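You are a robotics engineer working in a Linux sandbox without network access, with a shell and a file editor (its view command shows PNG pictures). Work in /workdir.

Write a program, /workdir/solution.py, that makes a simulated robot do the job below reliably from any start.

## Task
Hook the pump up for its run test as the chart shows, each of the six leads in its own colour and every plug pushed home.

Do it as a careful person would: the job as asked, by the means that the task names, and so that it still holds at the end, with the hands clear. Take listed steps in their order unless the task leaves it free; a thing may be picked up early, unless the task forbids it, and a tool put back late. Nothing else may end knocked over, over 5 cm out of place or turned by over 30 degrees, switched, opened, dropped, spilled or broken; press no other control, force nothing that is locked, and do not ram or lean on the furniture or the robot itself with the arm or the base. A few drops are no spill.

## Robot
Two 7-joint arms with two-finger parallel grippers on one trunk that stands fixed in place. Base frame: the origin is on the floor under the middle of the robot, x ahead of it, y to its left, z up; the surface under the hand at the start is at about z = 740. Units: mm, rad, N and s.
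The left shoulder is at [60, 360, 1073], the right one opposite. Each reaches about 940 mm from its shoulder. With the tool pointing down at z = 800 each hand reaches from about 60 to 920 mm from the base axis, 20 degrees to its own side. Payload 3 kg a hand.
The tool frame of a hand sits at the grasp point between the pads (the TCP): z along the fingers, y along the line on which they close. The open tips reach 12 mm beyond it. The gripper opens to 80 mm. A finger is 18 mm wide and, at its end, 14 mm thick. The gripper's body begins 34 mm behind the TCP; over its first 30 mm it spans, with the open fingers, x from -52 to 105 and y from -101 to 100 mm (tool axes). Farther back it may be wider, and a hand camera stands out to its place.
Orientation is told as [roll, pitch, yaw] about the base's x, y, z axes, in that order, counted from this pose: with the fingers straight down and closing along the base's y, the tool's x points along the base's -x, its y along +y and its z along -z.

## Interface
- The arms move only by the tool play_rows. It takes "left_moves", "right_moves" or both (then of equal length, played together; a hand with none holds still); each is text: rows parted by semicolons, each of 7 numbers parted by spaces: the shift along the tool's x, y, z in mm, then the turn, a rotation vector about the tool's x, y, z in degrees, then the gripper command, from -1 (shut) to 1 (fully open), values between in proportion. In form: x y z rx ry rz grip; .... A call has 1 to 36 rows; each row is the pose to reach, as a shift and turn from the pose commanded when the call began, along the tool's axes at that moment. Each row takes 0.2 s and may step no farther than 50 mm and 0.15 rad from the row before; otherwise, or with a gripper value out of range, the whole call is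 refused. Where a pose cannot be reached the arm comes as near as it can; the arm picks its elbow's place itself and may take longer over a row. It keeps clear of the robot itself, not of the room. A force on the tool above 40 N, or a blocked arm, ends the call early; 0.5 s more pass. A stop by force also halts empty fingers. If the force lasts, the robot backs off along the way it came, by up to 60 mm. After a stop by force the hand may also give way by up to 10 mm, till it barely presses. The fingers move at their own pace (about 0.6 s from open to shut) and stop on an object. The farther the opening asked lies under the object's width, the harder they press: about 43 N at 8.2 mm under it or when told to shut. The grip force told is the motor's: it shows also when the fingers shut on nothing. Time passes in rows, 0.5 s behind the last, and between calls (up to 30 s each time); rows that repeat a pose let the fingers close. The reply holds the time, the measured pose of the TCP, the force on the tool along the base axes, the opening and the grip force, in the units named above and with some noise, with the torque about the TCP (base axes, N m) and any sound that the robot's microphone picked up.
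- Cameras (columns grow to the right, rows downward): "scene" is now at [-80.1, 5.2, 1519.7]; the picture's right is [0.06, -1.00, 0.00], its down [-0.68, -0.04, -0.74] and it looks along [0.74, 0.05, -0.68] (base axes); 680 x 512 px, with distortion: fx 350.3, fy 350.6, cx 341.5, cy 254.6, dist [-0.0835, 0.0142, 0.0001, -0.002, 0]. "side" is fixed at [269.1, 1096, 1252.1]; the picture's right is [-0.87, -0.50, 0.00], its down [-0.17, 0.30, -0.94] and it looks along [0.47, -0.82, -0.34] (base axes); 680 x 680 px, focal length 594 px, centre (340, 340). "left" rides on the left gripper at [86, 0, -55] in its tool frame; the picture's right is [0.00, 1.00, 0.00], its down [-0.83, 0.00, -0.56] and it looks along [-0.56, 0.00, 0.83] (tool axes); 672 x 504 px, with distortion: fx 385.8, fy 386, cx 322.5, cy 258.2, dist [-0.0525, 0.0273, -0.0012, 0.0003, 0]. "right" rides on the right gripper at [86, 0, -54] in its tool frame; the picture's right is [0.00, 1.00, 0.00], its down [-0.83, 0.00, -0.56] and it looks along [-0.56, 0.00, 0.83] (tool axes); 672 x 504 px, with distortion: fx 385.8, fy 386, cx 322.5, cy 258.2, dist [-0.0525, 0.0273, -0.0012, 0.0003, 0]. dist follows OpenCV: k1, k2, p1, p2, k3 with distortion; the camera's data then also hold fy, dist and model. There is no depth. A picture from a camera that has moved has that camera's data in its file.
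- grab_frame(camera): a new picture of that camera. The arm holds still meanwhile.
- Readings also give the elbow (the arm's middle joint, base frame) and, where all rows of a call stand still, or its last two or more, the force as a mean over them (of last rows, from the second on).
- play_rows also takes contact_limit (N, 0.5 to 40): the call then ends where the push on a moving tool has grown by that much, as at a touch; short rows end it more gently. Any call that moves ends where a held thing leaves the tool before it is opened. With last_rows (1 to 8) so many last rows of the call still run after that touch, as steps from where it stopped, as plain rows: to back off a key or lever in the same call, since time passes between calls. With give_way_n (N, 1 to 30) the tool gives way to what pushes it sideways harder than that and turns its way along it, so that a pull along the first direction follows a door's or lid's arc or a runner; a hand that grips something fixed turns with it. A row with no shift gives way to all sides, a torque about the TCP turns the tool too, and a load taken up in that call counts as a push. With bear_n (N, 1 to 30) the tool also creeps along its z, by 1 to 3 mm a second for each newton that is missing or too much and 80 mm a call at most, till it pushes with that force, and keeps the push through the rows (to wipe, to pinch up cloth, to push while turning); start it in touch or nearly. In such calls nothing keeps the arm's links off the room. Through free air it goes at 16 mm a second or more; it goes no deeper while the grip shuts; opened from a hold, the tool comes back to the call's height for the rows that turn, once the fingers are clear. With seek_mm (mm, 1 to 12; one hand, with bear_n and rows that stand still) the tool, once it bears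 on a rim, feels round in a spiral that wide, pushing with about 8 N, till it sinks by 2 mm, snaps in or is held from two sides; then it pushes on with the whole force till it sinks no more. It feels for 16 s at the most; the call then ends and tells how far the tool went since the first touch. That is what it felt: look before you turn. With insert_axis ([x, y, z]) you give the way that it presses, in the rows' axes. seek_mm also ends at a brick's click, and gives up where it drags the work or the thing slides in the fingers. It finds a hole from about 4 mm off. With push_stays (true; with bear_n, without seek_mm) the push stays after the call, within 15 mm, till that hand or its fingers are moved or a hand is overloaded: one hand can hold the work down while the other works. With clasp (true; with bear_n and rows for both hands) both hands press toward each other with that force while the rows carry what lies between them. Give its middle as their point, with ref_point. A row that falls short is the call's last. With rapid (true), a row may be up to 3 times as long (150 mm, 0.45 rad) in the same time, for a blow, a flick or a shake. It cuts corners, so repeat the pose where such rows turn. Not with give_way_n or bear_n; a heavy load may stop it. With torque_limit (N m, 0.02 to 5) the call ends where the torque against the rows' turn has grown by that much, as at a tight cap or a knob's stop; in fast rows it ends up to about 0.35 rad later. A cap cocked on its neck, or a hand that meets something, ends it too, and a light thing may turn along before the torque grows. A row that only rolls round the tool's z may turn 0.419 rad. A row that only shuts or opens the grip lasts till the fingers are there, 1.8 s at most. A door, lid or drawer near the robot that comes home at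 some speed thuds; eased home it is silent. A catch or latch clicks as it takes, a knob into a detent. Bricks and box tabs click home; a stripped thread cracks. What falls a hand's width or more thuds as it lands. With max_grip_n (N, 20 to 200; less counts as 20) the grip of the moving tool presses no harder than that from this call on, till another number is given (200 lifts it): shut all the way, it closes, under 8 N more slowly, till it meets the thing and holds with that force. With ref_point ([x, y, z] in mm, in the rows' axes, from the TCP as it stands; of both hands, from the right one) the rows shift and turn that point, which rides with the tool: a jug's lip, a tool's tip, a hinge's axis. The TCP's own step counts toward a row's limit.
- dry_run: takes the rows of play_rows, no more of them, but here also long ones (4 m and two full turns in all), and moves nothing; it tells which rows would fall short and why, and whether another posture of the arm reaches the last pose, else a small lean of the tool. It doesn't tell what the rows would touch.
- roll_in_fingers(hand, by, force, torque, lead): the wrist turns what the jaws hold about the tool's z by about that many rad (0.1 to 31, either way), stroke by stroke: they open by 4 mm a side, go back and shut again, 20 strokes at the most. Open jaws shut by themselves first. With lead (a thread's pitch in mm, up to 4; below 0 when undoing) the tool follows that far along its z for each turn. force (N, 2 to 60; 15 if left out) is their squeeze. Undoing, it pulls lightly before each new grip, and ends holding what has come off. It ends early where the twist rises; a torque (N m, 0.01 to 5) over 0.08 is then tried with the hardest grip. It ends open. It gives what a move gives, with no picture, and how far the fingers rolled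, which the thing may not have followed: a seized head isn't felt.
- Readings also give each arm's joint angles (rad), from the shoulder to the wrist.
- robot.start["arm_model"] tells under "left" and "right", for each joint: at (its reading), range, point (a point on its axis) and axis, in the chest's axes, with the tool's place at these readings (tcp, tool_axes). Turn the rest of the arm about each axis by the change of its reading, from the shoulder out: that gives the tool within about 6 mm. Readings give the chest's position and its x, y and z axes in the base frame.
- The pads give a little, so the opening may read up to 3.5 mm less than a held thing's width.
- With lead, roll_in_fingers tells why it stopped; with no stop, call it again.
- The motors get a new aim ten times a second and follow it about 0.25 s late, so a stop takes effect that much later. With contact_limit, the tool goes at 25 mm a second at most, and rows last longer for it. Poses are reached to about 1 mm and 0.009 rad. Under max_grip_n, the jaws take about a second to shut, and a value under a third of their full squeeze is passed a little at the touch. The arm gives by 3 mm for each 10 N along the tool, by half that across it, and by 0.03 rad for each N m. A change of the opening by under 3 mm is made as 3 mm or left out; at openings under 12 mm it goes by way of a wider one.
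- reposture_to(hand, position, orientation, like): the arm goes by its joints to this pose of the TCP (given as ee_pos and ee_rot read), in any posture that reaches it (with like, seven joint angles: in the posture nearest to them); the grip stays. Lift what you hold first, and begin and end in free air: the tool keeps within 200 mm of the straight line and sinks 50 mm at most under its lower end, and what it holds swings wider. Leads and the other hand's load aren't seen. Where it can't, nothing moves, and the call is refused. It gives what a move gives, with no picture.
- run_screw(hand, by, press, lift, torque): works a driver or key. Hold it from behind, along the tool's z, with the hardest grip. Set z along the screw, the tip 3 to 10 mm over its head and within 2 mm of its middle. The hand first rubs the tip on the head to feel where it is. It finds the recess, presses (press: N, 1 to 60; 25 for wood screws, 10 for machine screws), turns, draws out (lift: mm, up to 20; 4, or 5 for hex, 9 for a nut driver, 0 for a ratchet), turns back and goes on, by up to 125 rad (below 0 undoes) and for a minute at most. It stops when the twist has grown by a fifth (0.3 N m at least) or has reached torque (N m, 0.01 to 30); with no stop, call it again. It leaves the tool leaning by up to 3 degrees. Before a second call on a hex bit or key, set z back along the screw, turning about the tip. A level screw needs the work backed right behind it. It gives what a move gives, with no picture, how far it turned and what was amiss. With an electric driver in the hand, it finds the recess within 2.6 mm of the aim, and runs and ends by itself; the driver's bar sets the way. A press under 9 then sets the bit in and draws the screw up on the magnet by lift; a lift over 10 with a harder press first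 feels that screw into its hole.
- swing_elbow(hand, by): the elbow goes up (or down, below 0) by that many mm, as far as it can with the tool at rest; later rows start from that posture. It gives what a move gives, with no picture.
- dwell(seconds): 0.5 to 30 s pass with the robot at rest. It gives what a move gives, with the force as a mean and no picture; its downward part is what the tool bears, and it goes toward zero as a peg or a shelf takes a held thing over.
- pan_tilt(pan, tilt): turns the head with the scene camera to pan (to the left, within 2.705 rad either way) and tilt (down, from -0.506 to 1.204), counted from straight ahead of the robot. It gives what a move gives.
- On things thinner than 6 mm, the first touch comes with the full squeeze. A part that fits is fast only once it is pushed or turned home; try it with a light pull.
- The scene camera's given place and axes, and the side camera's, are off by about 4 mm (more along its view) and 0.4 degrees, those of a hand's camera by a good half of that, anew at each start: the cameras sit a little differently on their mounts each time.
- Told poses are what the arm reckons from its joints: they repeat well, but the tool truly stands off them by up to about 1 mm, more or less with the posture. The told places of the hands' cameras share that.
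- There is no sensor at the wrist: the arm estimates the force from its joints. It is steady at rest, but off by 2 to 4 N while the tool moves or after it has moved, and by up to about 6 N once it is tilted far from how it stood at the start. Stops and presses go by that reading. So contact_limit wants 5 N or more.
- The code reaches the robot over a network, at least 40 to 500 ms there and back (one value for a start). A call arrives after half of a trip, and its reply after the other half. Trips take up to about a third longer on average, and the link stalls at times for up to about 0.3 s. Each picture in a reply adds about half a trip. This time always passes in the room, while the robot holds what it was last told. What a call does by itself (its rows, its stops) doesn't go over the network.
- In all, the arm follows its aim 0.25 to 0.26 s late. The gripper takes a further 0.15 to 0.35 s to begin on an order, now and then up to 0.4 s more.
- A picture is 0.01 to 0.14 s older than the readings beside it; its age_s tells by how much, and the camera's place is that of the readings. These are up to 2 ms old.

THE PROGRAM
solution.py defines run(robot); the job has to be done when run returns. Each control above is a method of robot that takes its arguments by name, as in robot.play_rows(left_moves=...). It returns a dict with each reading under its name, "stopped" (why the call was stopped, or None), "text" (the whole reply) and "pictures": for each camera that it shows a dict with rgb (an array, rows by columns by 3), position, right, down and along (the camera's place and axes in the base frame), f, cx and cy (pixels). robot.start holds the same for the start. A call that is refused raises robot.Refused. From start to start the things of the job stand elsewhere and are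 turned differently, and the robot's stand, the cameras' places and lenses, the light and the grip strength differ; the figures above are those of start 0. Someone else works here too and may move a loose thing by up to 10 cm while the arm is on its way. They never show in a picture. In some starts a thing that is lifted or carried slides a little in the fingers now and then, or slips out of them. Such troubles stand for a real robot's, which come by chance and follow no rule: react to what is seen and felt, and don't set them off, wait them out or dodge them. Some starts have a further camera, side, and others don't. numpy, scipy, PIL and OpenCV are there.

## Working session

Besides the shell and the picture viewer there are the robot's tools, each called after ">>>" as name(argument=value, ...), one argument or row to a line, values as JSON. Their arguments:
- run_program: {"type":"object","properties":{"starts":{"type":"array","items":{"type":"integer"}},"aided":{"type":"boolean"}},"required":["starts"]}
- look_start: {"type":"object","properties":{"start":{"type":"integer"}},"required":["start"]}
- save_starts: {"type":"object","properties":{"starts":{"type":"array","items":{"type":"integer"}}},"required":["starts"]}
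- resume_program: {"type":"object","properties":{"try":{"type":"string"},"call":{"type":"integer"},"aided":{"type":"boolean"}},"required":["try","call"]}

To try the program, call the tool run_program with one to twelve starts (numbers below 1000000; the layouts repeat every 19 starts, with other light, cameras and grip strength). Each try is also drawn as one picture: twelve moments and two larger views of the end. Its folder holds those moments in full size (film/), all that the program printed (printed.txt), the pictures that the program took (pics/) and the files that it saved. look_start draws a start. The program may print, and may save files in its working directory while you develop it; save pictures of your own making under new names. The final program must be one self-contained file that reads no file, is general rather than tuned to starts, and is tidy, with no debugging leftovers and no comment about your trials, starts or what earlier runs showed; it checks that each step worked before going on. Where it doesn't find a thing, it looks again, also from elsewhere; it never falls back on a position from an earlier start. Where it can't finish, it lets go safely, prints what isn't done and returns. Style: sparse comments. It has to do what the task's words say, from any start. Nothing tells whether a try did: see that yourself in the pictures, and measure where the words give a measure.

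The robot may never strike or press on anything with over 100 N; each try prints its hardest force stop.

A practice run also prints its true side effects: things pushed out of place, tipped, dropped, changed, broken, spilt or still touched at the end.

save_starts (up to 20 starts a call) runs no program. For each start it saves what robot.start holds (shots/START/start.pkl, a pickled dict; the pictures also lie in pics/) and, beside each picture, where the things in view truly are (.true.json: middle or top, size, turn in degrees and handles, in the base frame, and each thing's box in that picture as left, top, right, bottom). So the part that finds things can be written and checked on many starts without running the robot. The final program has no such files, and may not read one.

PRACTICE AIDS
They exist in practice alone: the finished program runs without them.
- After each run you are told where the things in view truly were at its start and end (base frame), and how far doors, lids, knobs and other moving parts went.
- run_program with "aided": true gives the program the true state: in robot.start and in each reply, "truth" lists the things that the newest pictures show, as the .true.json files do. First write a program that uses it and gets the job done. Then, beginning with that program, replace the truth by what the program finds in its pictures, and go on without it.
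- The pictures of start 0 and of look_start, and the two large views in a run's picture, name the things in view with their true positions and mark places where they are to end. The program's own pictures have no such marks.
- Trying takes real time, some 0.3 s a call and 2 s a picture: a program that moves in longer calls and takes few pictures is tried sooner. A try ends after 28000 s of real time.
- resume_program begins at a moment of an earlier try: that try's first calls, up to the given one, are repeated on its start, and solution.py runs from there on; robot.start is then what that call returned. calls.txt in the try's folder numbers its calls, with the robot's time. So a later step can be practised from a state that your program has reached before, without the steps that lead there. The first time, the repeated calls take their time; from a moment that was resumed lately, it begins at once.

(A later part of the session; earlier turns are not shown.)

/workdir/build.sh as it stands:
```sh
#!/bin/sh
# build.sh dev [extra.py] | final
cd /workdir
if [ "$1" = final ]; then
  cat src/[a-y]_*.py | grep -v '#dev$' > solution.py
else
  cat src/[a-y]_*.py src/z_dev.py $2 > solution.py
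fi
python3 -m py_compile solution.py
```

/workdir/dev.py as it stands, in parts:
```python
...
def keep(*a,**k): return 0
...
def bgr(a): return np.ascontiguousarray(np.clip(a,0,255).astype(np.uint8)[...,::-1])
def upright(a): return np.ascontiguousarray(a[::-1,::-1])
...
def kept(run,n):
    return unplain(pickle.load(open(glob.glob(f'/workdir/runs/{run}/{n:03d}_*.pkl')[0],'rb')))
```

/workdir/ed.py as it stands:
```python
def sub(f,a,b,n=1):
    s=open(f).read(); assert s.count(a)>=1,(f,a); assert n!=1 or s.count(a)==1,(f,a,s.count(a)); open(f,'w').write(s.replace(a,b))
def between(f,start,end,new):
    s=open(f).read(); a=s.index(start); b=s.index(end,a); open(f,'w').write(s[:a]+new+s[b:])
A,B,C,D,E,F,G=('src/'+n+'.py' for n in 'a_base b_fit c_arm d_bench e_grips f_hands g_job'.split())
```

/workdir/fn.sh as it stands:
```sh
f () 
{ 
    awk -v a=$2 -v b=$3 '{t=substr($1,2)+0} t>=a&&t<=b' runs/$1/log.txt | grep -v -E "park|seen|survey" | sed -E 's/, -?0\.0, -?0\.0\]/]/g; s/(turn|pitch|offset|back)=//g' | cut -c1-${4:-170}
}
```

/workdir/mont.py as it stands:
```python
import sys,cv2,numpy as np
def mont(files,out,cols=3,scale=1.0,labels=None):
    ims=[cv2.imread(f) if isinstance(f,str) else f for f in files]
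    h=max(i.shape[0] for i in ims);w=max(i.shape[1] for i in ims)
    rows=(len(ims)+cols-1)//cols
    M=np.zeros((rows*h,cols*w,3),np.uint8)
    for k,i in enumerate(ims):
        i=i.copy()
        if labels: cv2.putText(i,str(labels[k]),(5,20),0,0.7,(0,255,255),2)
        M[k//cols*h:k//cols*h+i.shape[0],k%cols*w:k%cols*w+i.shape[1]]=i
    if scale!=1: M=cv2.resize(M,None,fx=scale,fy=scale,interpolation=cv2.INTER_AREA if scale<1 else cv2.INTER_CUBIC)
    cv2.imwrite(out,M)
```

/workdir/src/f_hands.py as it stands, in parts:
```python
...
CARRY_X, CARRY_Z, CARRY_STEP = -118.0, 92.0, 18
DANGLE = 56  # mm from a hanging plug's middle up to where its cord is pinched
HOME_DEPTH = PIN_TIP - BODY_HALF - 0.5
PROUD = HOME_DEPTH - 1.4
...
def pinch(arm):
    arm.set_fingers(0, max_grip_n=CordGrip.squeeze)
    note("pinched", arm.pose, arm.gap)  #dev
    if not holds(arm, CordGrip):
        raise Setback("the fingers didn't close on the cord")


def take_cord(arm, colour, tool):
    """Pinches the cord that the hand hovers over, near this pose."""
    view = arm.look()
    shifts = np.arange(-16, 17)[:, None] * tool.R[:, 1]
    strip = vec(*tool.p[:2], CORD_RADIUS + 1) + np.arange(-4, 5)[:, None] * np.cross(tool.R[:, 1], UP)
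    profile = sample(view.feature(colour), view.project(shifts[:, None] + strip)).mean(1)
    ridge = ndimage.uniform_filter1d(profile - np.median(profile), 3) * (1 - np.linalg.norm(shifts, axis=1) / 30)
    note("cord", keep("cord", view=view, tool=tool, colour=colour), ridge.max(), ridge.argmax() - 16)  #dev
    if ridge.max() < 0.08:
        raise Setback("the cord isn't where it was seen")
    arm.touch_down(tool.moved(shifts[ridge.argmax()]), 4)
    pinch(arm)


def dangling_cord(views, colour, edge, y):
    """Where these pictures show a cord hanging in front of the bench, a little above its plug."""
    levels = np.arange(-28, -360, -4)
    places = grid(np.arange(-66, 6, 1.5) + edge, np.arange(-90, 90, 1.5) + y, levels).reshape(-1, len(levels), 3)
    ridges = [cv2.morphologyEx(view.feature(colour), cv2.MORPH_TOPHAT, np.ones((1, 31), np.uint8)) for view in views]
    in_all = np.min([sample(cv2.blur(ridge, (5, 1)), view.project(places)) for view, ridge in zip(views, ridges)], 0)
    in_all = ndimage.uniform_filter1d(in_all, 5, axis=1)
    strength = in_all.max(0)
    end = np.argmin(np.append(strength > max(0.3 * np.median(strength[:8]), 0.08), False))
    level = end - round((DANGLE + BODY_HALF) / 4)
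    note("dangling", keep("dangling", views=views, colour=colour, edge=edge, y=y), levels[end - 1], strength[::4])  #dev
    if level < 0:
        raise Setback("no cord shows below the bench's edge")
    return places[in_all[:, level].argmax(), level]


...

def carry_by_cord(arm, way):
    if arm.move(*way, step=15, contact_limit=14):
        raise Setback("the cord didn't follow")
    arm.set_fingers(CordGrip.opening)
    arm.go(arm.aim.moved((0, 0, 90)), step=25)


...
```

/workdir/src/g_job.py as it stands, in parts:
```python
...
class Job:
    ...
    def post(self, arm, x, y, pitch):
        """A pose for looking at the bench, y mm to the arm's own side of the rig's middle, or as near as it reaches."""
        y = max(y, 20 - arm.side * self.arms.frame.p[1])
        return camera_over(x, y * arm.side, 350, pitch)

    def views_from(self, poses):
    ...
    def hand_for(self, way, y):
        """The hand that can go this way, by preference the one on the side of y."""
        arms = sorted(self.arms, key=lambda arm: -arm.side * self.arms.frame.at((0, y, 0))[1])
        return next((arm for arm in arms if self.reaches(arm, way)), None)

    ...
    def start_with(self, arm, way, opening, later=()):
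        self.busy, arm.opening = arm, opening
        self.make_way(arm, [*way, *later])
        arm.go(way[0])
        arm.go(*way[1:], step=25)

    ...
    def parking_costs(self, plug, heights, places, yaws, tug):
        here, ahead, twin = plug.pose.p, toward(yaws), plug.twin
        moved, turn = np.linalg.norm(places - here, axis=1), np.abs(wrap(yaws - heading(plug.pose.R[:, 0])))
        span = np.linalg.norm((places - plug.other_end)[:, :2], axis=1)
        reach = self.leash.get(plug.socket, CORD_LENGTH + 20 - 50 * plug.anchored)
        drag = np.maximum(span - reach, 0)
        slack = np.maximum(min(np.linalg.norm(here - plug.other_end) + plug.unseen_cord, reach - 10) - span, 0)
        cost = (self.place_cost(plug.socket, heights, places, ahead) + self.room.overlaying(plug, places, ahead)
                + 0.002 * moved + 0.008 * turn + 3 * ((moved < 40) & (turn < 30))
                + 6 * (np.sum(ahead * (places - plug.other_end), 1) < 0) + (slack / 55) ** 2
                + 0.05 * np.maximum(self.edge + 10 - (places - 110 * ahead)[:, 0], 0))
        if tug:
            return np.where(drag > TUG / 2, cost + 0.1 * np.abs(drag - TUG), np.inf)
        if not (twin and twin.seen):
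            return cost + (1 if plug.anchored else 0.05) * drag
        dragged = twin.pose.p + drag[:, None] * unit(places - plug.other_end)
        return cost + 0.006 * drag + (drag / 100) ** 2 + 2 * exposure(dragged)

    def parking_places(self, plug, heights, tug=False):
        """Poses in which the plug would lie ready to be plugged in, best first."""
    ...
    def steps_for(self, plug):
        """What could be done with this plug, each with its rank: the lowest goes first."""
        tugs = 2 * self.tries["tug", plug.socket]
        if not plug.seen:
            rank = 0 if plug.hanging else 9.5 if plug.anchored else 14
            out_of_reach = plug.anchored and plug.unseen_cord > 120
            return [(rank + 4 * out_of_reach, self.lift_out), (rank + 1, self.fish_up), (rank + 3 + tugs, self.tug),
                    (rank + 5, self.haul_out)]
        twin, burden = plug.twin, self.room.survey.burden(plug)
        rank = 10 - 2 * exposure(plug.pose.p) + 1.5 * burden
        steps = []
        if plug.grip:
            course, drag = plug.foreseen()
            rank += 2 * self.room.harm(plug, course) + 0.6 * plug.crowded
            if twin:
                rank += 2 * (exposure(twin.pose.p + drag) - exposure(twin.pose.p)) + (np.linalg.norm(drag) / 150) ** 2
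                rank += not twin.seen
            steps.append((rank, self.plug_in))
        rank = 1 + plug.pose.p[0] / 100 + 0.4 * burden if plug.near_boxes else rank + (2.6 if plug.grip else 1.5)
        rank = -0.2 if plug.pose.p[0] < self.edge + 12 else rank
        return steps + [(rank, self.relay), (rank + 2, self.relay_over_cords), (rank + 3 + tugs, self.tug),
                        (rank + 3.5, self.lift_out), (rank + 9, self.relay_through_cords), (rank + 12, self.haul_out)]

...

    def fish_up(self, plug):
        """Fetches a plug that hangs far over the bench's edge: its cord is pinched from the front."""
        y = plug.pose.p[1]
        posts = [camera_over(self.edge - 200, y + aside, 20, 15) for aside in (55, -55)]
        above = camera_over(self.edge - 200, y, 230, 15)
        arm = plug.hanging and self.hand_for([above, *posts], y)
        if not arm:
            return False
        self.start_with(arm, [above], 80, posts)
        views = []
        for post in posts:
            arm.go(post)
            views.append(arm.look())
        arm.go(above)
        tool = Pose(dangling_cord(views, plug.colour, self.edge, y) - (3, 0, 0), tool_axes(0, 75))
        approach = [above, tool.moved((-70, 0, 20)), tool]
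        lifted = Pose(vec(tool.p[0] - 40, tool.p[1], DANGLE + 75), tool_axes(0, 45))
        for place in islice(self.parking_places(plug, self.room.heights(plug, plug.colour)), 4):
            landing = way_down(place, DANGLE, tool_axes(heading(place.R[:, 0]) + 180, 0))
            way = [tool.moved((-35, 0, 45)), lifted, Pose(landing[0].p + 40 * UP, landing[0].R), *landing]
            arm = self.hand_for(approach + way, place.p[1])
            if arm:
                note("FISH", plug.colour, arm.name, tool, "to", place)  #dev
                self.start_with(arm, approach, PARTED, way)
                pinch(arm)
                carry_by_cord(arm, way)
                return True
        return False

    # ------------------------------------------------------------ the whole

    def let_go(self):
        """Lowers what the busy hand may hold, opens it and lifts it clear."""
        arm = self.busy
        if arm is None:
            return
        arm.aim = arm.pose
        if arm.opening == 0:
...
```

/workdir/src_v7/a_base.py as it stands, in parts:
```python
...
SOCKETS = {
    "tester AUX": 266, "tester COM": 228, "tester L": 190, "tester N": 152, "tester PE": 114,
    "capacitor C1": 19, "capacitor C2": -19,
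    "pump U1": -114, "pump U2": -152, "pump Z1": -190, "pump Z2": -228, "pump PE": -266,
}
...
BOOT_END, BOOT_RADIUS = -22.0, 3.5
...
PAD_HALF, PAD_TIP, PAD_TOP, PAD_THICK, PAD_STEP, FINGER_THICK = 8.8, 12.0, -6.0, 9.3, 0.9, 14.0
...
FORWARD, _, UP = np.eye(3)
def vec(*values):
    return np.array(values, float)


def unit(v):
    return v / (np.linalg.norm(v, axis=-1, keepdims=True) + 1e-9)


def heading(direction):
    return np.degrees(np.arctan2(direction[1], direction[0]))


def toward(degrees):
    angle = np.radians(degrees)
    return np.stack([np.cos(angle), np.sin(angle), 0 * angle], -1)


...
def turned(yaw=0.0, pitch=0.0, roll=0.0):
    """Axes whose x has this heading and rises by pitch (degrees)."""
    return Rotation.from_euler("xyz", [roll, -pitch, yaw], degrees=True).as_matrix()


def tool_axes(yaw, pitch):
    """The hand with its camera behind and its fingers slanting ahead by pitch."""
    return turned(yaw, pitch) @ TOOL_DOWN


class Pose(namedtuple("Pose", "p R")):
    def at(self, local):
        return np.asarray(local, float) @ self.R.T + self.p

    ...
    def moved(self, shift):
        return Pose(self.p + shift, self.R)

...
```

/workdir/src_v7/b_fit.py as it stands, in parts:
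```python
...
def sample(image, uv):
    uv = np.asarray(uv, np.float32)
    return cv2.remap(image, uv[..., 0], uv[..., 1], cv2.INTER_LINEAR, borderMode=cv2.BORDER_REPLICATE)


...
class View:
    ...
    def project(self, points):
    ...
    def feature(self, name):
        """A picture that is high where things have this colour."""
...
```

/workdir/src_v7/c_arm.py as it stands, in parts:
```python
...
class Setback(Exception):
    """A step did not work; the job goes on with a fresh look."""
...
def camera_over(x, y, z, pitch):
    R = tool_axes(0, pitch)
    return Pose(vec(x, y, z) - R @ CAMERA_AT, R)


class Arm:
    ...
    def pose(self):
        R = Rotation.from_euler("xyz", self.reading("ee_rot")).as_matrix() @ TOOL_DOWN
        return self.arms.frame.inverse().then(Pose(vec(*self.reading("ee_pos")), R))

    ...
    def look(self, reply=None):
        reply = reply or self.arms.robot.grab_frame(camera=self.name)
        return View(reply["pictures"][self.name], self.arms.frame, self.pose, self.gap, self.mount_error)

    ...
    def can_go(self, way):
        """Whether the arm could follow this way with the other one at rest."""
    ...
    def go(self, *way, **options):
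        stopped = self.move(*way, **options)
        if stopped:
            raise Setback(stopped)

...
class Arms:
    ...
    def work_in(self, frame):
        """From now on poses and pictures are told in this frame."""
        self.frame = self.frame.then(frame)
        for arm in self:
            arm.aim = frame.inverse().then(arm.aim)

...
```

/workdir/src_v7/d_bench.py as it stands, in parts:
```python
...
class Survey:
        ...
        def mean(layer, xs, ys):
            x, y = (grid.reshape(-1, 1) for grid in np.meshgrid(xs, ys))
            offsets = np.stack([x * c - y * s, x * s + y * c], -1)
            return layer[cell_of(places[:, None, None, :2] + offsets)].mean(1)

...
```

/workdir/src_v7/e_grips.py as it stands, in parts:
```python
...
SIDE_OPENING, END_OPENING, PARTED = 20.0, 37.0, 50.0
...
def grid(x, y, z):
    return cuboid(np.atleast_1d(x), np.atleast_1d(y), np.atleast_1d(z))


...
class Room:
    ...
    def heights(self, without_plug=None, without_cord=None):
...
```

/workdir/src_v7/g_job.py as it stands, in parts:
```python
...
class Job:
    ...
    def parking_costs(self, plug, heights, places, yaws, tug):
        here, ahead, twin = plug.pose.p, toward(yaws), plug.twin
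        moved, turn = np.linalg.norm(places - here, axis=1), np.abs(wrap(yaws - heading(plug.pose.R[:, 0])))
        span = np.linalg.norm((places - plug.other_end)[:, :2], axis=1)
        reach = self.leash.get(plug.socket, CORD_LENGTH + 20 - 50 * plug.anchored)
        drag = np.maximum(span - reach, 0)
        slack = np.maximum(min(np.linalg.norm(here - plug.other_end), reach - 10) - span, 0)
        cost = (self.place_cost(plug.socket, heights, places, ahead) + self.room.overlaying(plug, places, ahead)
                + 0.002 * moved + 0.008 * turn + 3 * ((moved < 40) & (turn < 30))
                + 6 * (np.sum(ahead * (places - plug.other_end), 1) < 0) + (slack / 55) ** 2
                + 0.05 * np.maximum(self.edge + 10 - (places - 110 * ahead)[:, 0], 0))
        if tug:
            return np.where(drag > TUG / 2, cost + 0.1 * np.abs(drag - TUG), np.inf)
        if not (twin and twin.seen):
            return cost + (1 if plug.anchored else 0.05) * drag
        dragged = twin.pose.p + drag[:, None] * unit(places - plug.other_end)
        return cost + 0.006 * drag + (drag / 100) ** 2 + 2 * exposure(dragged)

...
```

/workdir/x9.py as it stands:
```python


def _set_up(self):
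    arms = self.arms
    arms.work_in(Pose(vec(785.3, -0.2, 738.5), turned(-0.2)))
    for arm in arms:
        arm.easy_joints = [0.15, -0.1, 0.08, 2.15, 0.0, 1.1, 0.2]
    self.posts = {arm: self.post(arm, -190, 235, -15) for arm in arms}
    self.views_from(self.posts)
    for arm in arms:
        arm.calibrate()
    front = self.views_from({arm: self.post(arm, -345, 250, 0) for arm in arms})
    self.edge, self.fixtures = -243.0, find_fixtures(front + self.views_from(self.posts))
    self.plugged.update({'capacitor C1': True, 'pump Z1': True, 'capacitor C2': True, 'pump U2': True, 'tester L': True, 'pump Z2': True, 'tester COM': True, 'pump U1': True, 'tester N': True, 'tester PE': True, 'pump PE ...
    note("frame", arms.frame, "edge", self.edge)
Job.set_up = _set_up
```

```bash
cd /workdir; . ./fn.sh; f 028_start10 716 1620 150 | grep -v -E "dry|look|mouth|inspect" | sed -E 's/ via .*//' | cut -c1-150 | head -90
```

```text
[716s c14] frame [785.3, -0.2, 738.5][-0.2] edge -243.00
[742s c31] dangling 2 -356 [1.7000000476837158, 1.399999976158142, 1.2999999523162842, 1.7000000476837158, 1.7000000476837158, 1.600000023841858, 1.5,
[742s c44] LIFT yellow right pinch [-186.0, -7.8, 14.4][4.2, -22.0, 180.0] 147 of 198 + 309.00 to [-191.0, 456.0, 6.0][84.0]
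[756s c48] cord 3 1.24 -7
[765s c52] pinched [-186.8, -0.8, 19.9][4.4, -21.7, 180.0] 2.90
[796s c62] UNTWIST right [-172.3, -420.4, 285.1][-179.9, 7.9, 179.9] [0.705, 0.213, -0.855, 1.984, 0.154, 1.161, -0.218]
[806s c74] LIFT yellow left pinch [-190.8, 53.7, 14.3][-60.5, -20.0, 180.0] 154 of 170 + 100.00 to [-191.0, 324.0, 6.0][84.0]
[818s c78] cord 5 0.01 -9
[831s c80] UNTWIST left [-122.9, 233.7, 276.9][179.9, 14.7, 179.9] [1.103, 0.843, -1.271, 1.564, 0.75, 1.602, -0.258]
[850s c95] LIFT yellow left pinch [-193.2, 55.5, 14.3][177.9, -20.0, -180.0] 156 of 172 + 100.00 to [-191.0, 324.0, 6.0][84.0]
[862s c99] cord 7 0.77 13
[869s c102] pinched [-192.9, 68.6, 16.5][177.6, -19.9, 179.6] 2.90
[911s c122] dangling 9 -328 [1.5, 1.5, 1.600000023841858, 1.7000000476837158, 1.7000000476837158, 1.600000023841858, 1.7000000476837158, 1.70000004768
[911s c135] LIFT yellow left pinch [-221.2, 106.6, 12.0][-26.9, -0.0, 180.0] 201 of 217 + 291.00 to [-191.0, 456.0, 6.0][84.0]
[922s c138] cord 10 0.72 -16
[930s c141] pinched [-213.6, 120.4, 13.9][-27.0, -0.2, 179.9] 2.90
[957s c146]    STOP stopped in row 9 (left hand): the force on the tool passed its limit at 51 N (the readings are from after the stop); the commanded
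[960s c146] CLEAR left [-156.8, 165.7, 198.9][-137.1, 6.9, 178.2]
[998s c168] dangling 12 -64 [0.6000000238418579, 1.0, 0.6000000238418579, 0.0, 0.0, 0.0, 0.0, 0.0, 0.0, 0.0, 0.0, 0.0, 0.0, 0.0, 0.0, 0.0, 0.0, 0.0, 0
[998s c168] SETBACK no cord shows below the bench's edge
[1004s c170] UNTWIST left [-121.6, 236.1, 274.9][-179.9, 15.0, -179.8] [-0.684, 0.761, 1.166, 1.578, -0.572, 1.508, 0.564]
[1037s c189] dangling 14 -64 [1.0, 0.8999999761581421, 0.5, 0.0, 0.0, 0.0, 0.0, 0.0, 0.0, 0.0, 0.0, 0.0, 0.0, 0.0, 0.0, 0.0, 0.0, 0.0, 0.0]
[1037s c189] SETBACK no cord shows below the bench's edge
[1065s c207] dangling 16 -68 [0.5, 0.800000011920929, 0.6000000238418579, 0.0, 0.0, 0.0, 0.0, 0.0, 0.0, 0.0, 0.0, 0.0, 0.0, 0.0, 0.0, 0.0, 0.0, 0.0, 0
[1065s c207] SETBACK no cord shows below the bench's edge
[1077s c221] LIFT yellow left pinch [-219.0, 80.5, 12.0][5.7, -0.0, 180.0] 344 of 360 + 148.00 to [-191.0, 360.0, 6.0][84.0]
[1089s c225] cord 18 0.01 -12
[1126s c243] dangling 20 -64 [0.6000000238418579, 0.8999999761581421, 0.5, 0.0, 0.0, 0.0, 0.0, 0.0, 0.0, 0.0, 0.0, 0.0, 0.0, 0.0, 0.0, 0.0, 0.0, 0.0, 
[1126s c243] SETBACK no cord shows below the bench's edge
[1140s c257] LIFT yellow left pinch [-219.6, 80.4, 12.0][5.2, -0.0, 180.0] 345 of 361 + 147.00 to [-191.0, 360.0, 6.0][84.0]
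[1152s c261] cord 22 0.01 -11
[1189s c279] dangling 24 -64 [1.100000023841858, 0.8999999761581421, 0.5, 0.0, 0.0, 0.0, 0.0, 0.0, 0.0, 0.0, 0.0, 0.0, 0.0, 0.0, 0.0, 0.0, 0.0, 0.0, 0
[1189s c279] SETBACK no cord shows below the bench's edge
[1195s c281] UNTWIST left [-122.3, 235.3, 276.2][180.0, 14.7, 180.0] [-0.703, 0.789, 1.208, 1.58, -0.611, 1.522, 0.585]
[1214s c296] LIFT yellow left pinch [-219.5, 80.4, 12.0][5.2, -0.0, 180.0] 342 of 358 + 150.00 to [-191.0, 360.0, 6.0][84.0]
[1226s c300] cord 26 0.01 -12
[1248s c314] LIFT yellow left pinch [-218.9, 80.5, 12.0][5.9, -0.0, 180.0] 341 of 357 + 150.00 to [-191.0, 360.0, 6.0][84.0]
[1261s c318] cord 28 0.01 -12
[1297s c336] dangling 30 -64 [1.100000023841858, 0.8999999761581421, 0.5, 0.0, 0.0, 0.0, 0.0, 0.0, 0.0, 0.0, 0.0, 0.0, 0.0, 0.0, 0.0, 0.0, 0.0, 0.0, 0
[1297s c336] SETBACK no cord shows below the bench's edge
[1310s c350] LIFT yellow left pinch [-219.4, 80.5, 12.0][6.9, -0.0, 180.0] 344 of 360 + 148.00 to [-191.0, 360.0, 6.0][84.0]
[1322s c354] cord 32 0.01 -16
[1340s c359] UNTWIST right [-173.2, -420.2, 283.5][180.0, 7.8, 180.0] [0.761, 0.222, -0.913, 1.991, 0.169, 1.155, -0.227]
[1350s c371] LIFT yellow left pinch [-219.3, 80.5, 12.0][7.1, -0.0, 180.0] 343 of 359 + 149.00 to [-191.0, 360.0, 6.0][84.0]
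[1363s c375] cord 34 0.02 -16
[1385s c389] LIFT yellow left pinch [-219.2, 80.4, 12.0][5.6, -0.0, 180.0] 343 of 359 + 149.00 to [-191.0, 360.0, 6.0][84.0]
[1398s c393] cord 36 0.01 -11
[1419s c407] LIFT yellow left pinch [-219.6, 80.9, 12.0][8.0, -0.0, 180.0] 344 of 360 + 148.00 to [-191.0, 360.0, 6.0][84.0]
[1432s c411] cord 38 0.13 -16
[1439s c414] pinched [-221.7, 96.8, 13.8][8.1, -0.0, 180.0] 2.90
[1481s c428]    heard: thud
[1494s c438] PRESS tester N 15.50 1
[1504s c443] regrip 15.50 13.00 [0.6, 1.0, 0.3]
[1506s c445] push 20.50 30 -> 15.79 F 15.21 snap False
[1508s c446] bear 22 {'give_way_n': 2} -> 15.87 F 24.10 [-22.2, 0.8, 1.7] snap False
[1511s c447] bear 30 {'give_way_n': 2} -> 18.44 F 30.70 [-28.8, -0.8, 0.9] snap False
[1519s c461] RELAY  yellow left [-193.3, 287.3, 6.0][145.1] to [-173.0, 324.0, 6.0][84.0] CordGrip(180, 0, 33)
[1526s c464] close 44 [-193.3, 286.6, 8.9][144.8, -1.1, -6.0] 1.00 [-0.3, 0.6, 2.9]
[1531s c466] touch 2.20 [-166.4, 267.6, 12.0][144.8, -0.0, 180.0]
[1533s c467] took CordGrip(180, 0, 33) rest 2.20 z 2.20 gap 2.60 
[1552s c477] PLUG IN yellow tester AUX left [-163.0, 325.1, 6.0][109.7] SideGrip(0, 33, 11) 
[1559s c480] close 46 [-163.8, 323.2, 8.5][109.7, 0.3, -0.2] 0.82 [-1.6, 1.5, 2.5]
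[1564s c482] touch 1.94 [-160.1, 312.8, 14.9][-70.3, -33.0, 180.0]
[1566s c483] took SideGrip(0, 33, 11) rest 1.94 z 1.94 gap 12.50 
[1571s c485] held 47 [-89.4, 208.3, 55.6][-0.5, 0.8, 1.8] 0.38 gap 12.50 
[1575s c488] held 48 [-37.0, 266.0, 44.1][-1.0, -0.9, 1.0] 0.71 gap 12.50 
[1576s c489] tip [-2.8, 0.2, 0.5] allowed 20.38 pitch 33.40
[1579s c490] push 10.50 9 -> 7.71 F 5.60 snap False
[1581s c491] push 20.50 30 -> 13.09 F 23.00 snap False
[1584s c492] bear 30 {'give_way_n': 2} -> 21.66 F 28.10 [-28.1, 1.1, 1.1] snap True
[1588s c495] DONE tester AUX True
```

```bash
cd /workdir && . ./fn.sh; awk '{t=substr($1,2)+0} t==742||t==911' runs/028_start10/log.txt | grep -v -E "LIFT" | cut -c1-210 | head -24; python3 - <<'EOF'
from dev import *
ims=[]
for n in (2,9,12):
    d=kept('028_start10',n)
    try: p=dangling_cord(d['views'],d['colour'],d['edge'],d['y'])
    except Setback as e: p=None
    print(n,p,d['y'])
    for v in d['views']:
        im=bgr(v.rgb)
        if p is not None: cv2.circle(im,tuple(int(t) for t in v.project(p)),5,(255,0,255),1)
        ims.append(upright(im))
mont([ims[i] for i in (0,2,4,1,3,5)],'v/a.png',3,0.7)
EOF
```

```text
[742s c31] dangling 2 -356 [1.7000000476837158, 1.399999976158142, 1.2999999523162842, 1.7000000476837158, 1.7000000476837158, 1.600000023841858, 1.5, 1.5, 1.2999999523162842, 1.5, 1.399999976158142, 1.39999997
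[742s c31]    park [-191.0, 456.0, 6.0][84.0, -0.0, 0.0] 1.47 3
[742s c33]    dry: left hand would fall short: row 4, 5, 6, 7, 9, 10, 11, 12, 13 (row 4: the arm would meet the robot's body; short by 172.0 mm and 0.384 rad; another po
[742s c33]    park [-161.0, 468.0, 6.0][84.0, -0.0, 0.0] 1.49 3
[742s c35]    dry: left hand would fall short: row 4, 5, 6, 7, 9, 10, 11, 12, 13 (row 4: the arm would meet the robot's body; short by 172.0 mm and 0.384 rad; another po
[742s c35]    park [-131.0, 480.0, 6.0][84.0, -0.0, 0.0] 1.52 3
[742s c37]    dry: left hand would fall short: row 4, 5, 6, 7, 9, 10, 11, 12, 13 (row 4: the arm would meet the robot's body; short by 172.0 mm and 0.384 rad; another po
[742s c37]    park [-167.0, 468.0, 6.0][55.0, -0.0, 0.0] 1.72 3
[742s c39]    dry: left hand would fall short: row 4, 5, 6, 7, 9, 10, 11, 12, 13 (row 4: the arm would meet the robot's body; short by 172.0 mm and 0.384 rad; another po
[742s c39]    park [-191.0, 456.0, 6.0][84.0, -0.0, 0.0] 1.47 3
[742s c40]    park [-161.0, 468.0, 6.0][84.0, -0.0, 0.0] 1.49 3
[742s c41]    park [-131.0, 480.0, 6.0][84.0, -0.0, 0.0] 1.52 3
[742s c42]    park [-167.0, 468.0, 6.0][55.0, -0.0, 0.0] 1.72 3
[911s c122] dangling 9 -328 [1.5, 1.5, 1.600000023841858, 1.7000000476837158, 1.7000000476837158, 1.600000023841858, 1.7000000476837158, 1.7000000476837158, 1.5, 1.5, 1.5, 1.399999976158142, 1.2999999523162842,
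[911s c122]    park [-191.0, 456.0, 6.0][84.0, -0.0, 0.0] 1.25 3
[911s c124]    dry: left hand would fall short: row 4, 5, 6, 7 (row 4: joint 5, 7 at its end (1 is at the shoulder); short by 196.0 mm and 0.471 rad; another posture of t
[911s c124]    park [-161.0, 468.0, 6.0][84.0, -0.0, 0.0] 1.28 3
[911s c126]    dry: left hand would fall short: row 4, 5, 6, 7 (row 4: joint 5, 7 at its end (1 is at the shoulder); short by 196.0 mm and 0.471 rad; another posture of t
[911s c126]    park [-131.0, 480.0, 6.0][84.0, -0.0, 0.0] 1.31 3
[911s c128]    dry: left hand would fall short: row 4, 5, 6, 7 (row 4: joint 5, 7 at its end (1 is at the shoulder); short by 196.0 mm and 0.471 rad; another posture of t
[911s c128]    park [-167.0, 468.0, 6.0][55.0, -0.0, 0.0] 1.50 3
[911s c130]    dry: left hand would fall short: row 4, 5, 6, 7 (row 4: joint 5, 7 at its end (1 is at the shoulder); short by 196.0 mm and 0.471 rad; another posture of t
[911s c130]    park [-191.0, 456.0, 6.0][84.0, -0.0, 0.0] 1.25 3
[911s c131]    park [-161.0, 468.0, 6.0][84.0, -0.0, 0.0] 1.28 3
2 [-277.5          16.16120088 -288.        ] 14.661200884762101
9 [-274.5       127.689232 -260.      ] 124.68923200012001
12 None 83.53434474422127
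```

View /workdir/v/a.png

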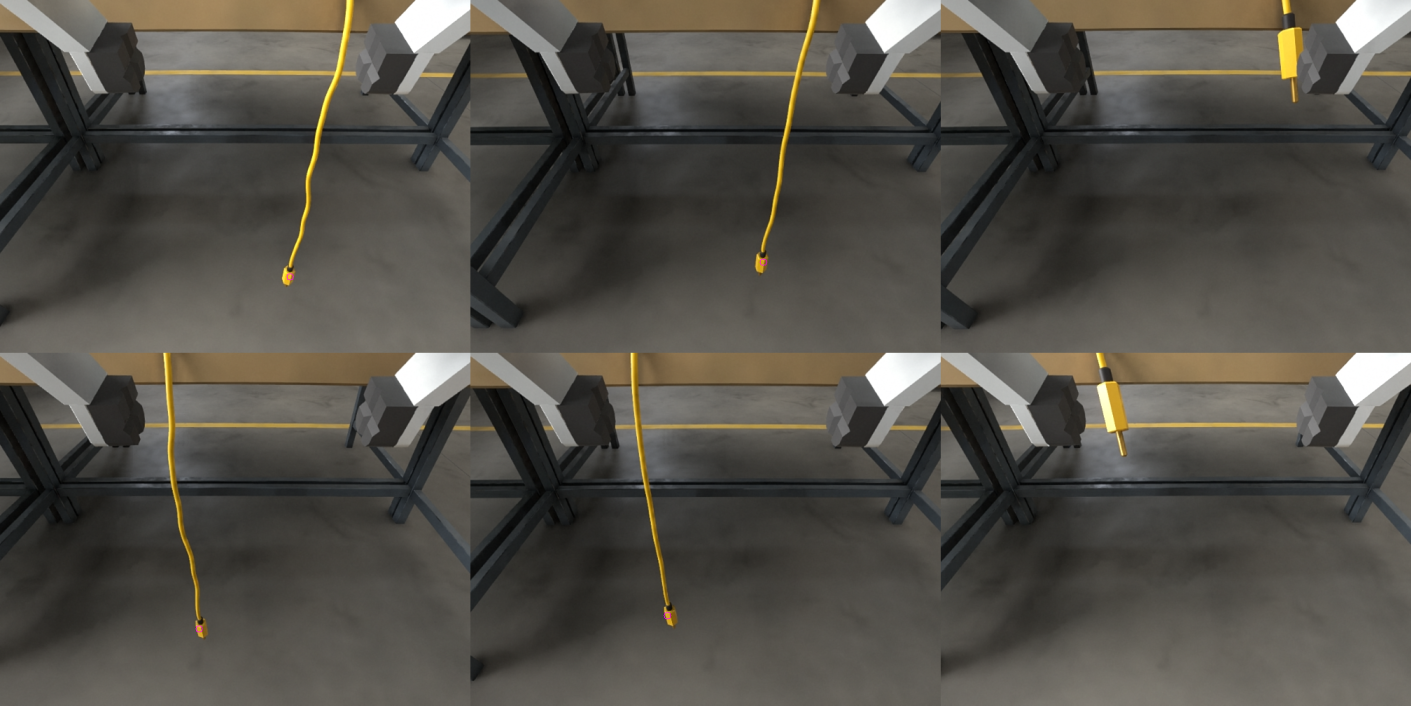

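```bash
cd /workdir && cat > x10.py <<'EOF'

def _work(self):
    arms = self.arms
    arms.work_in(Pose(vec(785.3, -0.2, 740.0), turned(-0.2)))
    for arm in arms:
        arm.easy_joints = [0.15, -0.1, 0.08, 2.15, 0.0, 1.1, 0.2]
    self.posts = {arm: self.post(arm, -190, 235, -15) for arm in arms}
    self.views_from(self.posts)
    arm = arms.both[0]
    for y in (-100, 17, 130, 260):
        above = camera_over(-443, y, 230, 15)
        for z in (-90, -150, -230):
            row = []
            for pitch in (52, 62):
                for yaw in (0, -25, -45, -65):
                    tool = Pose(vec(-263, y, z), tool_axes(yaw, pitch))
                    back = tool.moved(-60 * toward(yaw) + 20 * UP)
                    row.append(f"{pitch}/{yaw}:{'Y' if arm.can_go([above, back, tool]) else '-'}")
            print(y, z, *row)
    self.plugged.update({s: True for s in SOCKETS})
Job.work = _work
EOF
./build.sh dev x10.py
```

```text
(no output)
```

>>> resume_program(
  try="021_start10",
  call=459,
)

```text
start 10: the program ran to its end; ended at 732 s after 102 calls; force stops 0; side effects: none; picture: runs/029_start10/film.png
truly, at the start (base frame, mm): red test lead middle [744.0, -126.0, 743.0]; red test plug middle [774.0, 152.0, 746.0], turned -6.0 degrees; red test plug middle [714.0, -404.0, 746.0], turned 174.0 degrees; blue test lead middle [740.0, -43.0, 746.0]; blue test plug middle [736.0, 235.0, 746.0], turned -173.0 degrees; blue test plug middle [738.0, -321.0, 746.0], turned 7.0 degrees; green test lead middle [593.0, 83.0, 743.0]; green test plug middle [580.0, 362.0, 746.0], turned 3.0 degrees; green test plug middle [608.0, -196.0, 746.0], turned -177.0 degrees; yellow test lead middle [576.0, -53.0, 743.0]; yellow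 test plug middle [540.0, 221.0, 746.0], turned 22.0 degrees; yellow test plug middle [576.0, -332.0, 746.0], turned 179.0 degrees; white test lead middle [718.0, 91.0, 743.0]; white test plug middle [685.0, 369.0, 746.0], turned 9.0 degrees; white test plug middle [733.0, -187.0, 747.0], turned 178.0 degrees; black test lead middle [627.0, -103.0, 743.0]
truly, at the end (base frame, mm): red test lead middle [679.0, 10.0, 757.0]; red test plug middle [774.0, 190.0, 782.0], turned -91.0 degrees; red test plug middle [774.0, -114.0, 782.0], turned -89.0 degrees; blue test lead middle [650.0, 1.0, 759.0]; blue test plug middle [774.0, 152.0, 782.0], turned -90.0 degrees; blue test plug middle [774.0, -152.0, 782.0], turned 91.0 degrees; green test lead middle [670.0, -62.0, 770.0]; green test plug middle [774.0, 114.0, 782.0], turned -90.0 degrees; green test plug middle [774.0, -266.0, 782.0], turned 30.0 degrees; yellow test lead middle [574.0, 10.0, 673.0]; yellow test plug middle [516.0, 15.0, 432.0], turned 70.0 degrees; yellow test plug middle [774.0, 19.0, 782.0], turned -90.0 degrees; white test lead middle [644.0, -62.0, 761.0]; white test plug middle [774.0, -19.0, 782.0], turned -90.0 degrees; white test plug middle [774.0, -190.0, 782.0], turned -90.0 degrees; black test lead middle [706.0, -1.0, 764.0]
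-100 -90 52/0:Y 52/-25:Y 52/-45:- 52/-65:Y 62/0:Y 62/-25:- 62/-45:- 62/-65:Y
-100 -150 52/0:Y 52/-25:- 52/-45:- 52/-65:Y 62/0:- 62/-25:- 62/-45:- 62/-65:-
-100 -230 52/0:- 52/-25:- 52/-45:- 52/-65:Y 62/0:- 62/-25:- 62/-45:- 62/-65:-
17 -90 52/0:Y 52/-25:- 52/-45:- 52/-65:Y 62/0:- 62/-25:- 62/-45:- 62/-65:Y
17 -150 52/0:Y 52/-25:- 52/-45:- 52/-65:Y 62/0:- 62/-25:- 62/-45:- 62/-65:Y
17 -230 52/0:- 52/-25:- 52/-45:- 52/-65:Y 62/0:- 62/-25:- 62/-45:- 62/-65:-
130 -90 52/0:- 52/-25:- 52/-45:Y 52/-65:Y 62/0:- 62/-25:- 62/-45:- 62/-65:Y
130 -150 52/0:- 52/-25:- 52/-45:Y 52/-65:Y 62/0:- 62/-25:- 62/-45:- 62/-65:Y
130 -230 52/0:- 52/-25:- 52/-45:- 52/-65:Y 62/0:- 62/-25:- 62/-45:- 62/-65:Y
260 -90 52/0:- 52/-25:Y 52/-45:Y 52/-65:Y 62/0:- 62/-25:- 62/-45:Y 62/-65:Y
260 -150 52/0:- 52/-25:- 52/-45:Y 52/-65:Y 62/0:- 62/-25:- 62/-45:Y 62/-65:Y
260 -230 52/0:- 52/-25:- 52/-45:Y 52/-65:Y 62/0:- 62/-25:- 62/-45:Y 62/-65:Y
All six leads are plugged home.
```

```bash
cd /workdir && python3 - <<'EOF'
from ed import *
between(F,"def dangling_cord(","def carry_by_cord(",'''def dangling_cord(views, colour, near):
    """Where these pictures show a cord that hangs upright, at the height of this place and near it; or None."""
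    places = near + grid(np.arange(-45, 25), np.arange(-90, 91), range(-6, 7, 3)).reshape(-1, 5, 3)
    ridges = [cv2.GaussianBlur(view.feature(colour), (0, 0), 2.5) - cv2.blur(view.feature(colour), (31, 5)) for view in views]
    in_all = np.min([sample(ridge, view.project(places)) for view, ridge in zip(views, ridges)], 0).mean(1)
    note("dangling", keep("dangling", views=views, colour=colour, near=near), places[in_all.argmax(), 2], in_all.max())  #dev
    return places[in_all.argmax(), 2] if in_all.max() > 0.12 else None


def way_by_cord(plug, along, tool, place):
    """From the pinch on a cord up till its plug dangles, over this place, and down so that the plug lies over."""
    course, clear = plug.course, tool
    tail, leash = len(course) - along + plug.unseen_cord - BOOT_END, along - 10 if plug.anchored else np.inf
    laid = tool_axes(180, -10) if tool.p[2] < 0 else turned(-heading(course[along + 7] - course[along - 7])) @ tool.R
    if plug.hanging:
        clear = Pose(vec(min(course[-1, 0], tool.p[0]) - 28, course[-1, 1], PAD_TIP), tool.R)
    way = [clear.moved(40 * UP), clear.moved((tail + 35) * UP)]
    way += [Pose(place.at((-15 - back * tail, 0, 20 + height * (tail + 15))), place.R @ laid)
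            for back, height in ((0, 1), (0.55, 0.62), (0.9, 0))]
    slack = [min(leash - np.linalg.norm(pose.p - plug.other_end), 0) for pose in way]
    return [tool.moved(25 * UP)] + [pose.moved(s * unit(pose.p - plug.other_end)) for pose, s in zip(way, slack)]


''')
sub(F,"DANGLE = 56  # mm from a hanging plug's middle up to where its cord is pinched\n","")
sub(F,"shifts = np.arange(-16, 17)[:, None]","shifts = np.arange(-26, 27)[:, None]")
sub(F,"np.linalg.norm(shifts, axis=1) / 30)","np.linalg.norm(shifts, axis=1) / 40)")
sub(F,"ridge.argmax() - 16)","ridge.argmax() - 26)")
between(G,"    def fish_up(","    # ------------------------------------------------------------ the whole",'''    def fish_up(self, plug):
        """The same for a plug that hangs far below the bench's edge: its cord is pinched from the front."""
        depths, y = [depth for depth in (150, 120, 90) if depth < plug.unseen_cord - 80], plug.pose.p[1]
        above, *posts = (camera_over(self.edge - 200, y + aside, z, 15) for aside, z in ((0, 230), (55, 20), (-55, 20)))
        arm = plug.hanging and depths and self.hand_for([above, *posts], y)
        if not arm:
            return False
        self.start_with(arm, [above], 80, posts)
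        views = []
        for post in posts:
            arm.go(post)
            views.append(arm.look())
        arm.go(above)
        spots = [dangling_cord(views, plug.colour, vec(self.edge - 20, y, -depth)) for depth in depths]
        places = list(islice(self.parking_places(plug, self.room.heights(plug, plug.colour)), 4))
        for tool in (Pose(spot - (3, 0, 0), tool_axes(0, 52)) for spot in spots if spot is not None):
            approach = [above, tool.moved((-60, 0, 20)), tool]
            for place in places:
                way = way_by_cord(plug, len(plug.course) + 20 - round(tool.p[2]), tool, place)
                arm = self.hand_for(approach + way, place.p[1])
                if arm:
                    note("FISH", plug.colour, arm.name, tool, "to", place, "via", *way[1:])  #dev
                    self.start_with(arm, approach, PARTED, way)
                    pinch(arm)
                    carry_by_cord(arm, way)
                    return True
        raise Setback("the hanging cord is out of sight or reach")

''')
sub(G,'''            out_of_reach = plug.anchored and plug.unseen_cord > 120
            return [(rank + 4 * out_of_reach, self.lift_out), (rank + 1, self.fish_up), (rank + 3 + tugs, self.tug),
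                    (rank + 5, self.haul_out)]
''','''            return [(rank, self.lift_out), (-1 if plug.anchored else 4, self.fish_up), (rank + 3 + tugs, self.tug),
                    (rank + 5, self.haul_out)]
''')
sub(D,"min(np.linalg","min(np.linalg",0) if False else None
sub(G,"slack = np.maximum(min(np.linalg.norm(here - plug.other_end) + plug.unseen_cord, reach - 10) - span, 0)",
      "slack = np.maximum(min(np.linalg.norm(here - plug.other_end), reach - 10) - span, 0)")
EOF
python3 - <<'EOF'
from dev import *
def note(*a): print(a[2:])
for n in (2,9,12):
    d=kept('028_start10',n)
    for z in (150,120,90): dangling_cord(d['views'],d['colour'],vec(d['edge']-20,d['y'],-z))
import dev
dev.note=lambda *a: print(a[2:])
for n in (2,9,12):
    d=kept('028_start10',n)
    for col in ('yellow','white','black','red'):
        print(n,col,end=' '); dangling_cord(d['views'],col,vec(d['edge']-20,d['y'],-150))
EOF
./build.sh dev x9.py
```

```text
2 yellow (array([-267.        ,   14.66120088, -150.        ]), np.float32(0.82711905))
2 white (array([-264.        ,    7.66120088, -150.        ]), np.float32(0.06944016))
2 black (array([-286.        ,   12.66120088, -150.        ]), np.float32(0.451864))
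2 red (array([-267.        ,   14.66120088, -150.        ]), np.float32(0.21176219))
9 yellow (array([-266.      ,  125.689232, -150.      ]), np.float32(0.91948587))
9 white (array([-266.      ,  116.689232, -150.      ]), np.float32(0.061330937))
9 black (array([-239.      ,  125.689232, -150.      ]), np.float32(0.49852532))
9 red (array([-265.      ,  125.689232, -150.      ]), np.float32(0.24903098))
12 yellow (array([-293.        ,  101.53434474, -150.        ]), np.float32(0.002100223))
12 white (array([-250.        ,  104.53434474, -150.        ]), np.float32(0.010296612))
12 black (array([-276.        ,    9.53434474, -150.        ]), np.float32(0.01957106))
12 red (array([-241.        ,  172.53434474, -150.        ]), np.float32(0.0019097019))
```

```bash
cd /workdir; ls; wc -l src/*.py solution.py; tail -30 solution.py
```

```text
__pycache__
build.sh
chk.py
data
dev.py
dv.py
e1.py
e2.py
e3.py
e4.py
e5.py
e6.py
e7.py
e8.py
ed.py
fn.sh
lg.sh
lib0.py
mkres.py
mont.py
pics
runs
shots
solution.py
src
src_v1
src_v2
src_v3
src_v4
src_v5
src_v6
src_v7
start0
t2.py
t_a.py
t_all.py
t_black.py
t_black2.py
t_close.py
t_crowd.py
t_data.py
t_edge.py
t_end.py
t_fake.py
t_frame.py
t_full.py
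t_held.py
t_heldall.py
t_hist.py
t_ik.py
t_ik2.py
t_look.py
t_miss.py
t_pad.py
t_park.py
t_pred.py
t_pred2.py
t_push.py
t_rank.py
t_room.py
t_six.py
t_start.py
t_sv.py
t_terms.py
t_tidy.py
t_tilt.py
t_why.py
v
x1.py
x10.py
x2.py
x3.py
x4.py
x5.py
x6.py
x7.py
x8.py
x9.py
   108 src/a_base.py
   302 src/b_fit.py
   203 src/c_arm.py
   281 src/d_bench.py
   221 src/e_grips.py
   245 src/f_hands.py
   527 src/g_job.py
    45 src/z_dev.py
  1948 solution.py
  3880 total
        def call(**kw):
            r = getattr(s.robot, name)(**kw); _CALLS[0] += 1
            if r.get('stopped') and 'as much as was asked' not in r['stopped']: note('   STOP', r['stopped'][:200])
            for l in r['text'].split('\n'):
                if l.startswith('heard') and 'snap' not in l: note('  ', l[:80])
            if name == 'dry_run' and 'would fall short' in r['text']: note('   dry:', ' | '.join(l[:150] for l in r['text'].split('\n') if 'fall short' in l))
            if r.get('truth'): s.truth = r['truth']
            return r
        return call
def truth_near(arms, colour, p):
    T = [x for x in (arms.robot.truth or []) if x['name'] == colour + ' test plug']
    if not T: return ''
    x = min(T, key=lambda x: np.linalg.norm(arms.frame.local(x['centre']) - p))
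    return f"TRUTH {arms.frame.local(x['centre']).round(1).tolist()} yaw {x['yaw']} tilt {x['tilt']} {x.get('foot_top_z')}"


def _set_up(self):
    arms = self.arms
    arms.work_in(Pose(vec(785.3, -0.2, 738.5), turned(-0.2)))
    for arm in arms:
        arm.easy_joints = [0.15, -0.1, 0.08, 2.15, 0.0, 1.1, 0.2]
    self.posts = {arm: self.post(arm, -190, 235, -15) for arm in arms}
    self.views_from(self.posts)
    for arm in arms:
        arm.calibrate()
    front = self.views_from({arm: self.post(arm, -345, 250, 0) for arm in arms})
    self.edge, self.fixtures = -243.0, find_fixtures(front + self.views_from(self.posts))
    self.plugged.update({'capacitor C1': True, 'pump Z1': True, 'capacitor C2': True, 'pump U2': True, 'tester L': True, 'pump Z2': True, 'tester COM': True, 'pump U1': True, 'tester N': True, 'tester PE': True, 'pump PE': True})
    note("frame", arms.frame, "edge", self.edge)
Job.set_up = _set_up
```

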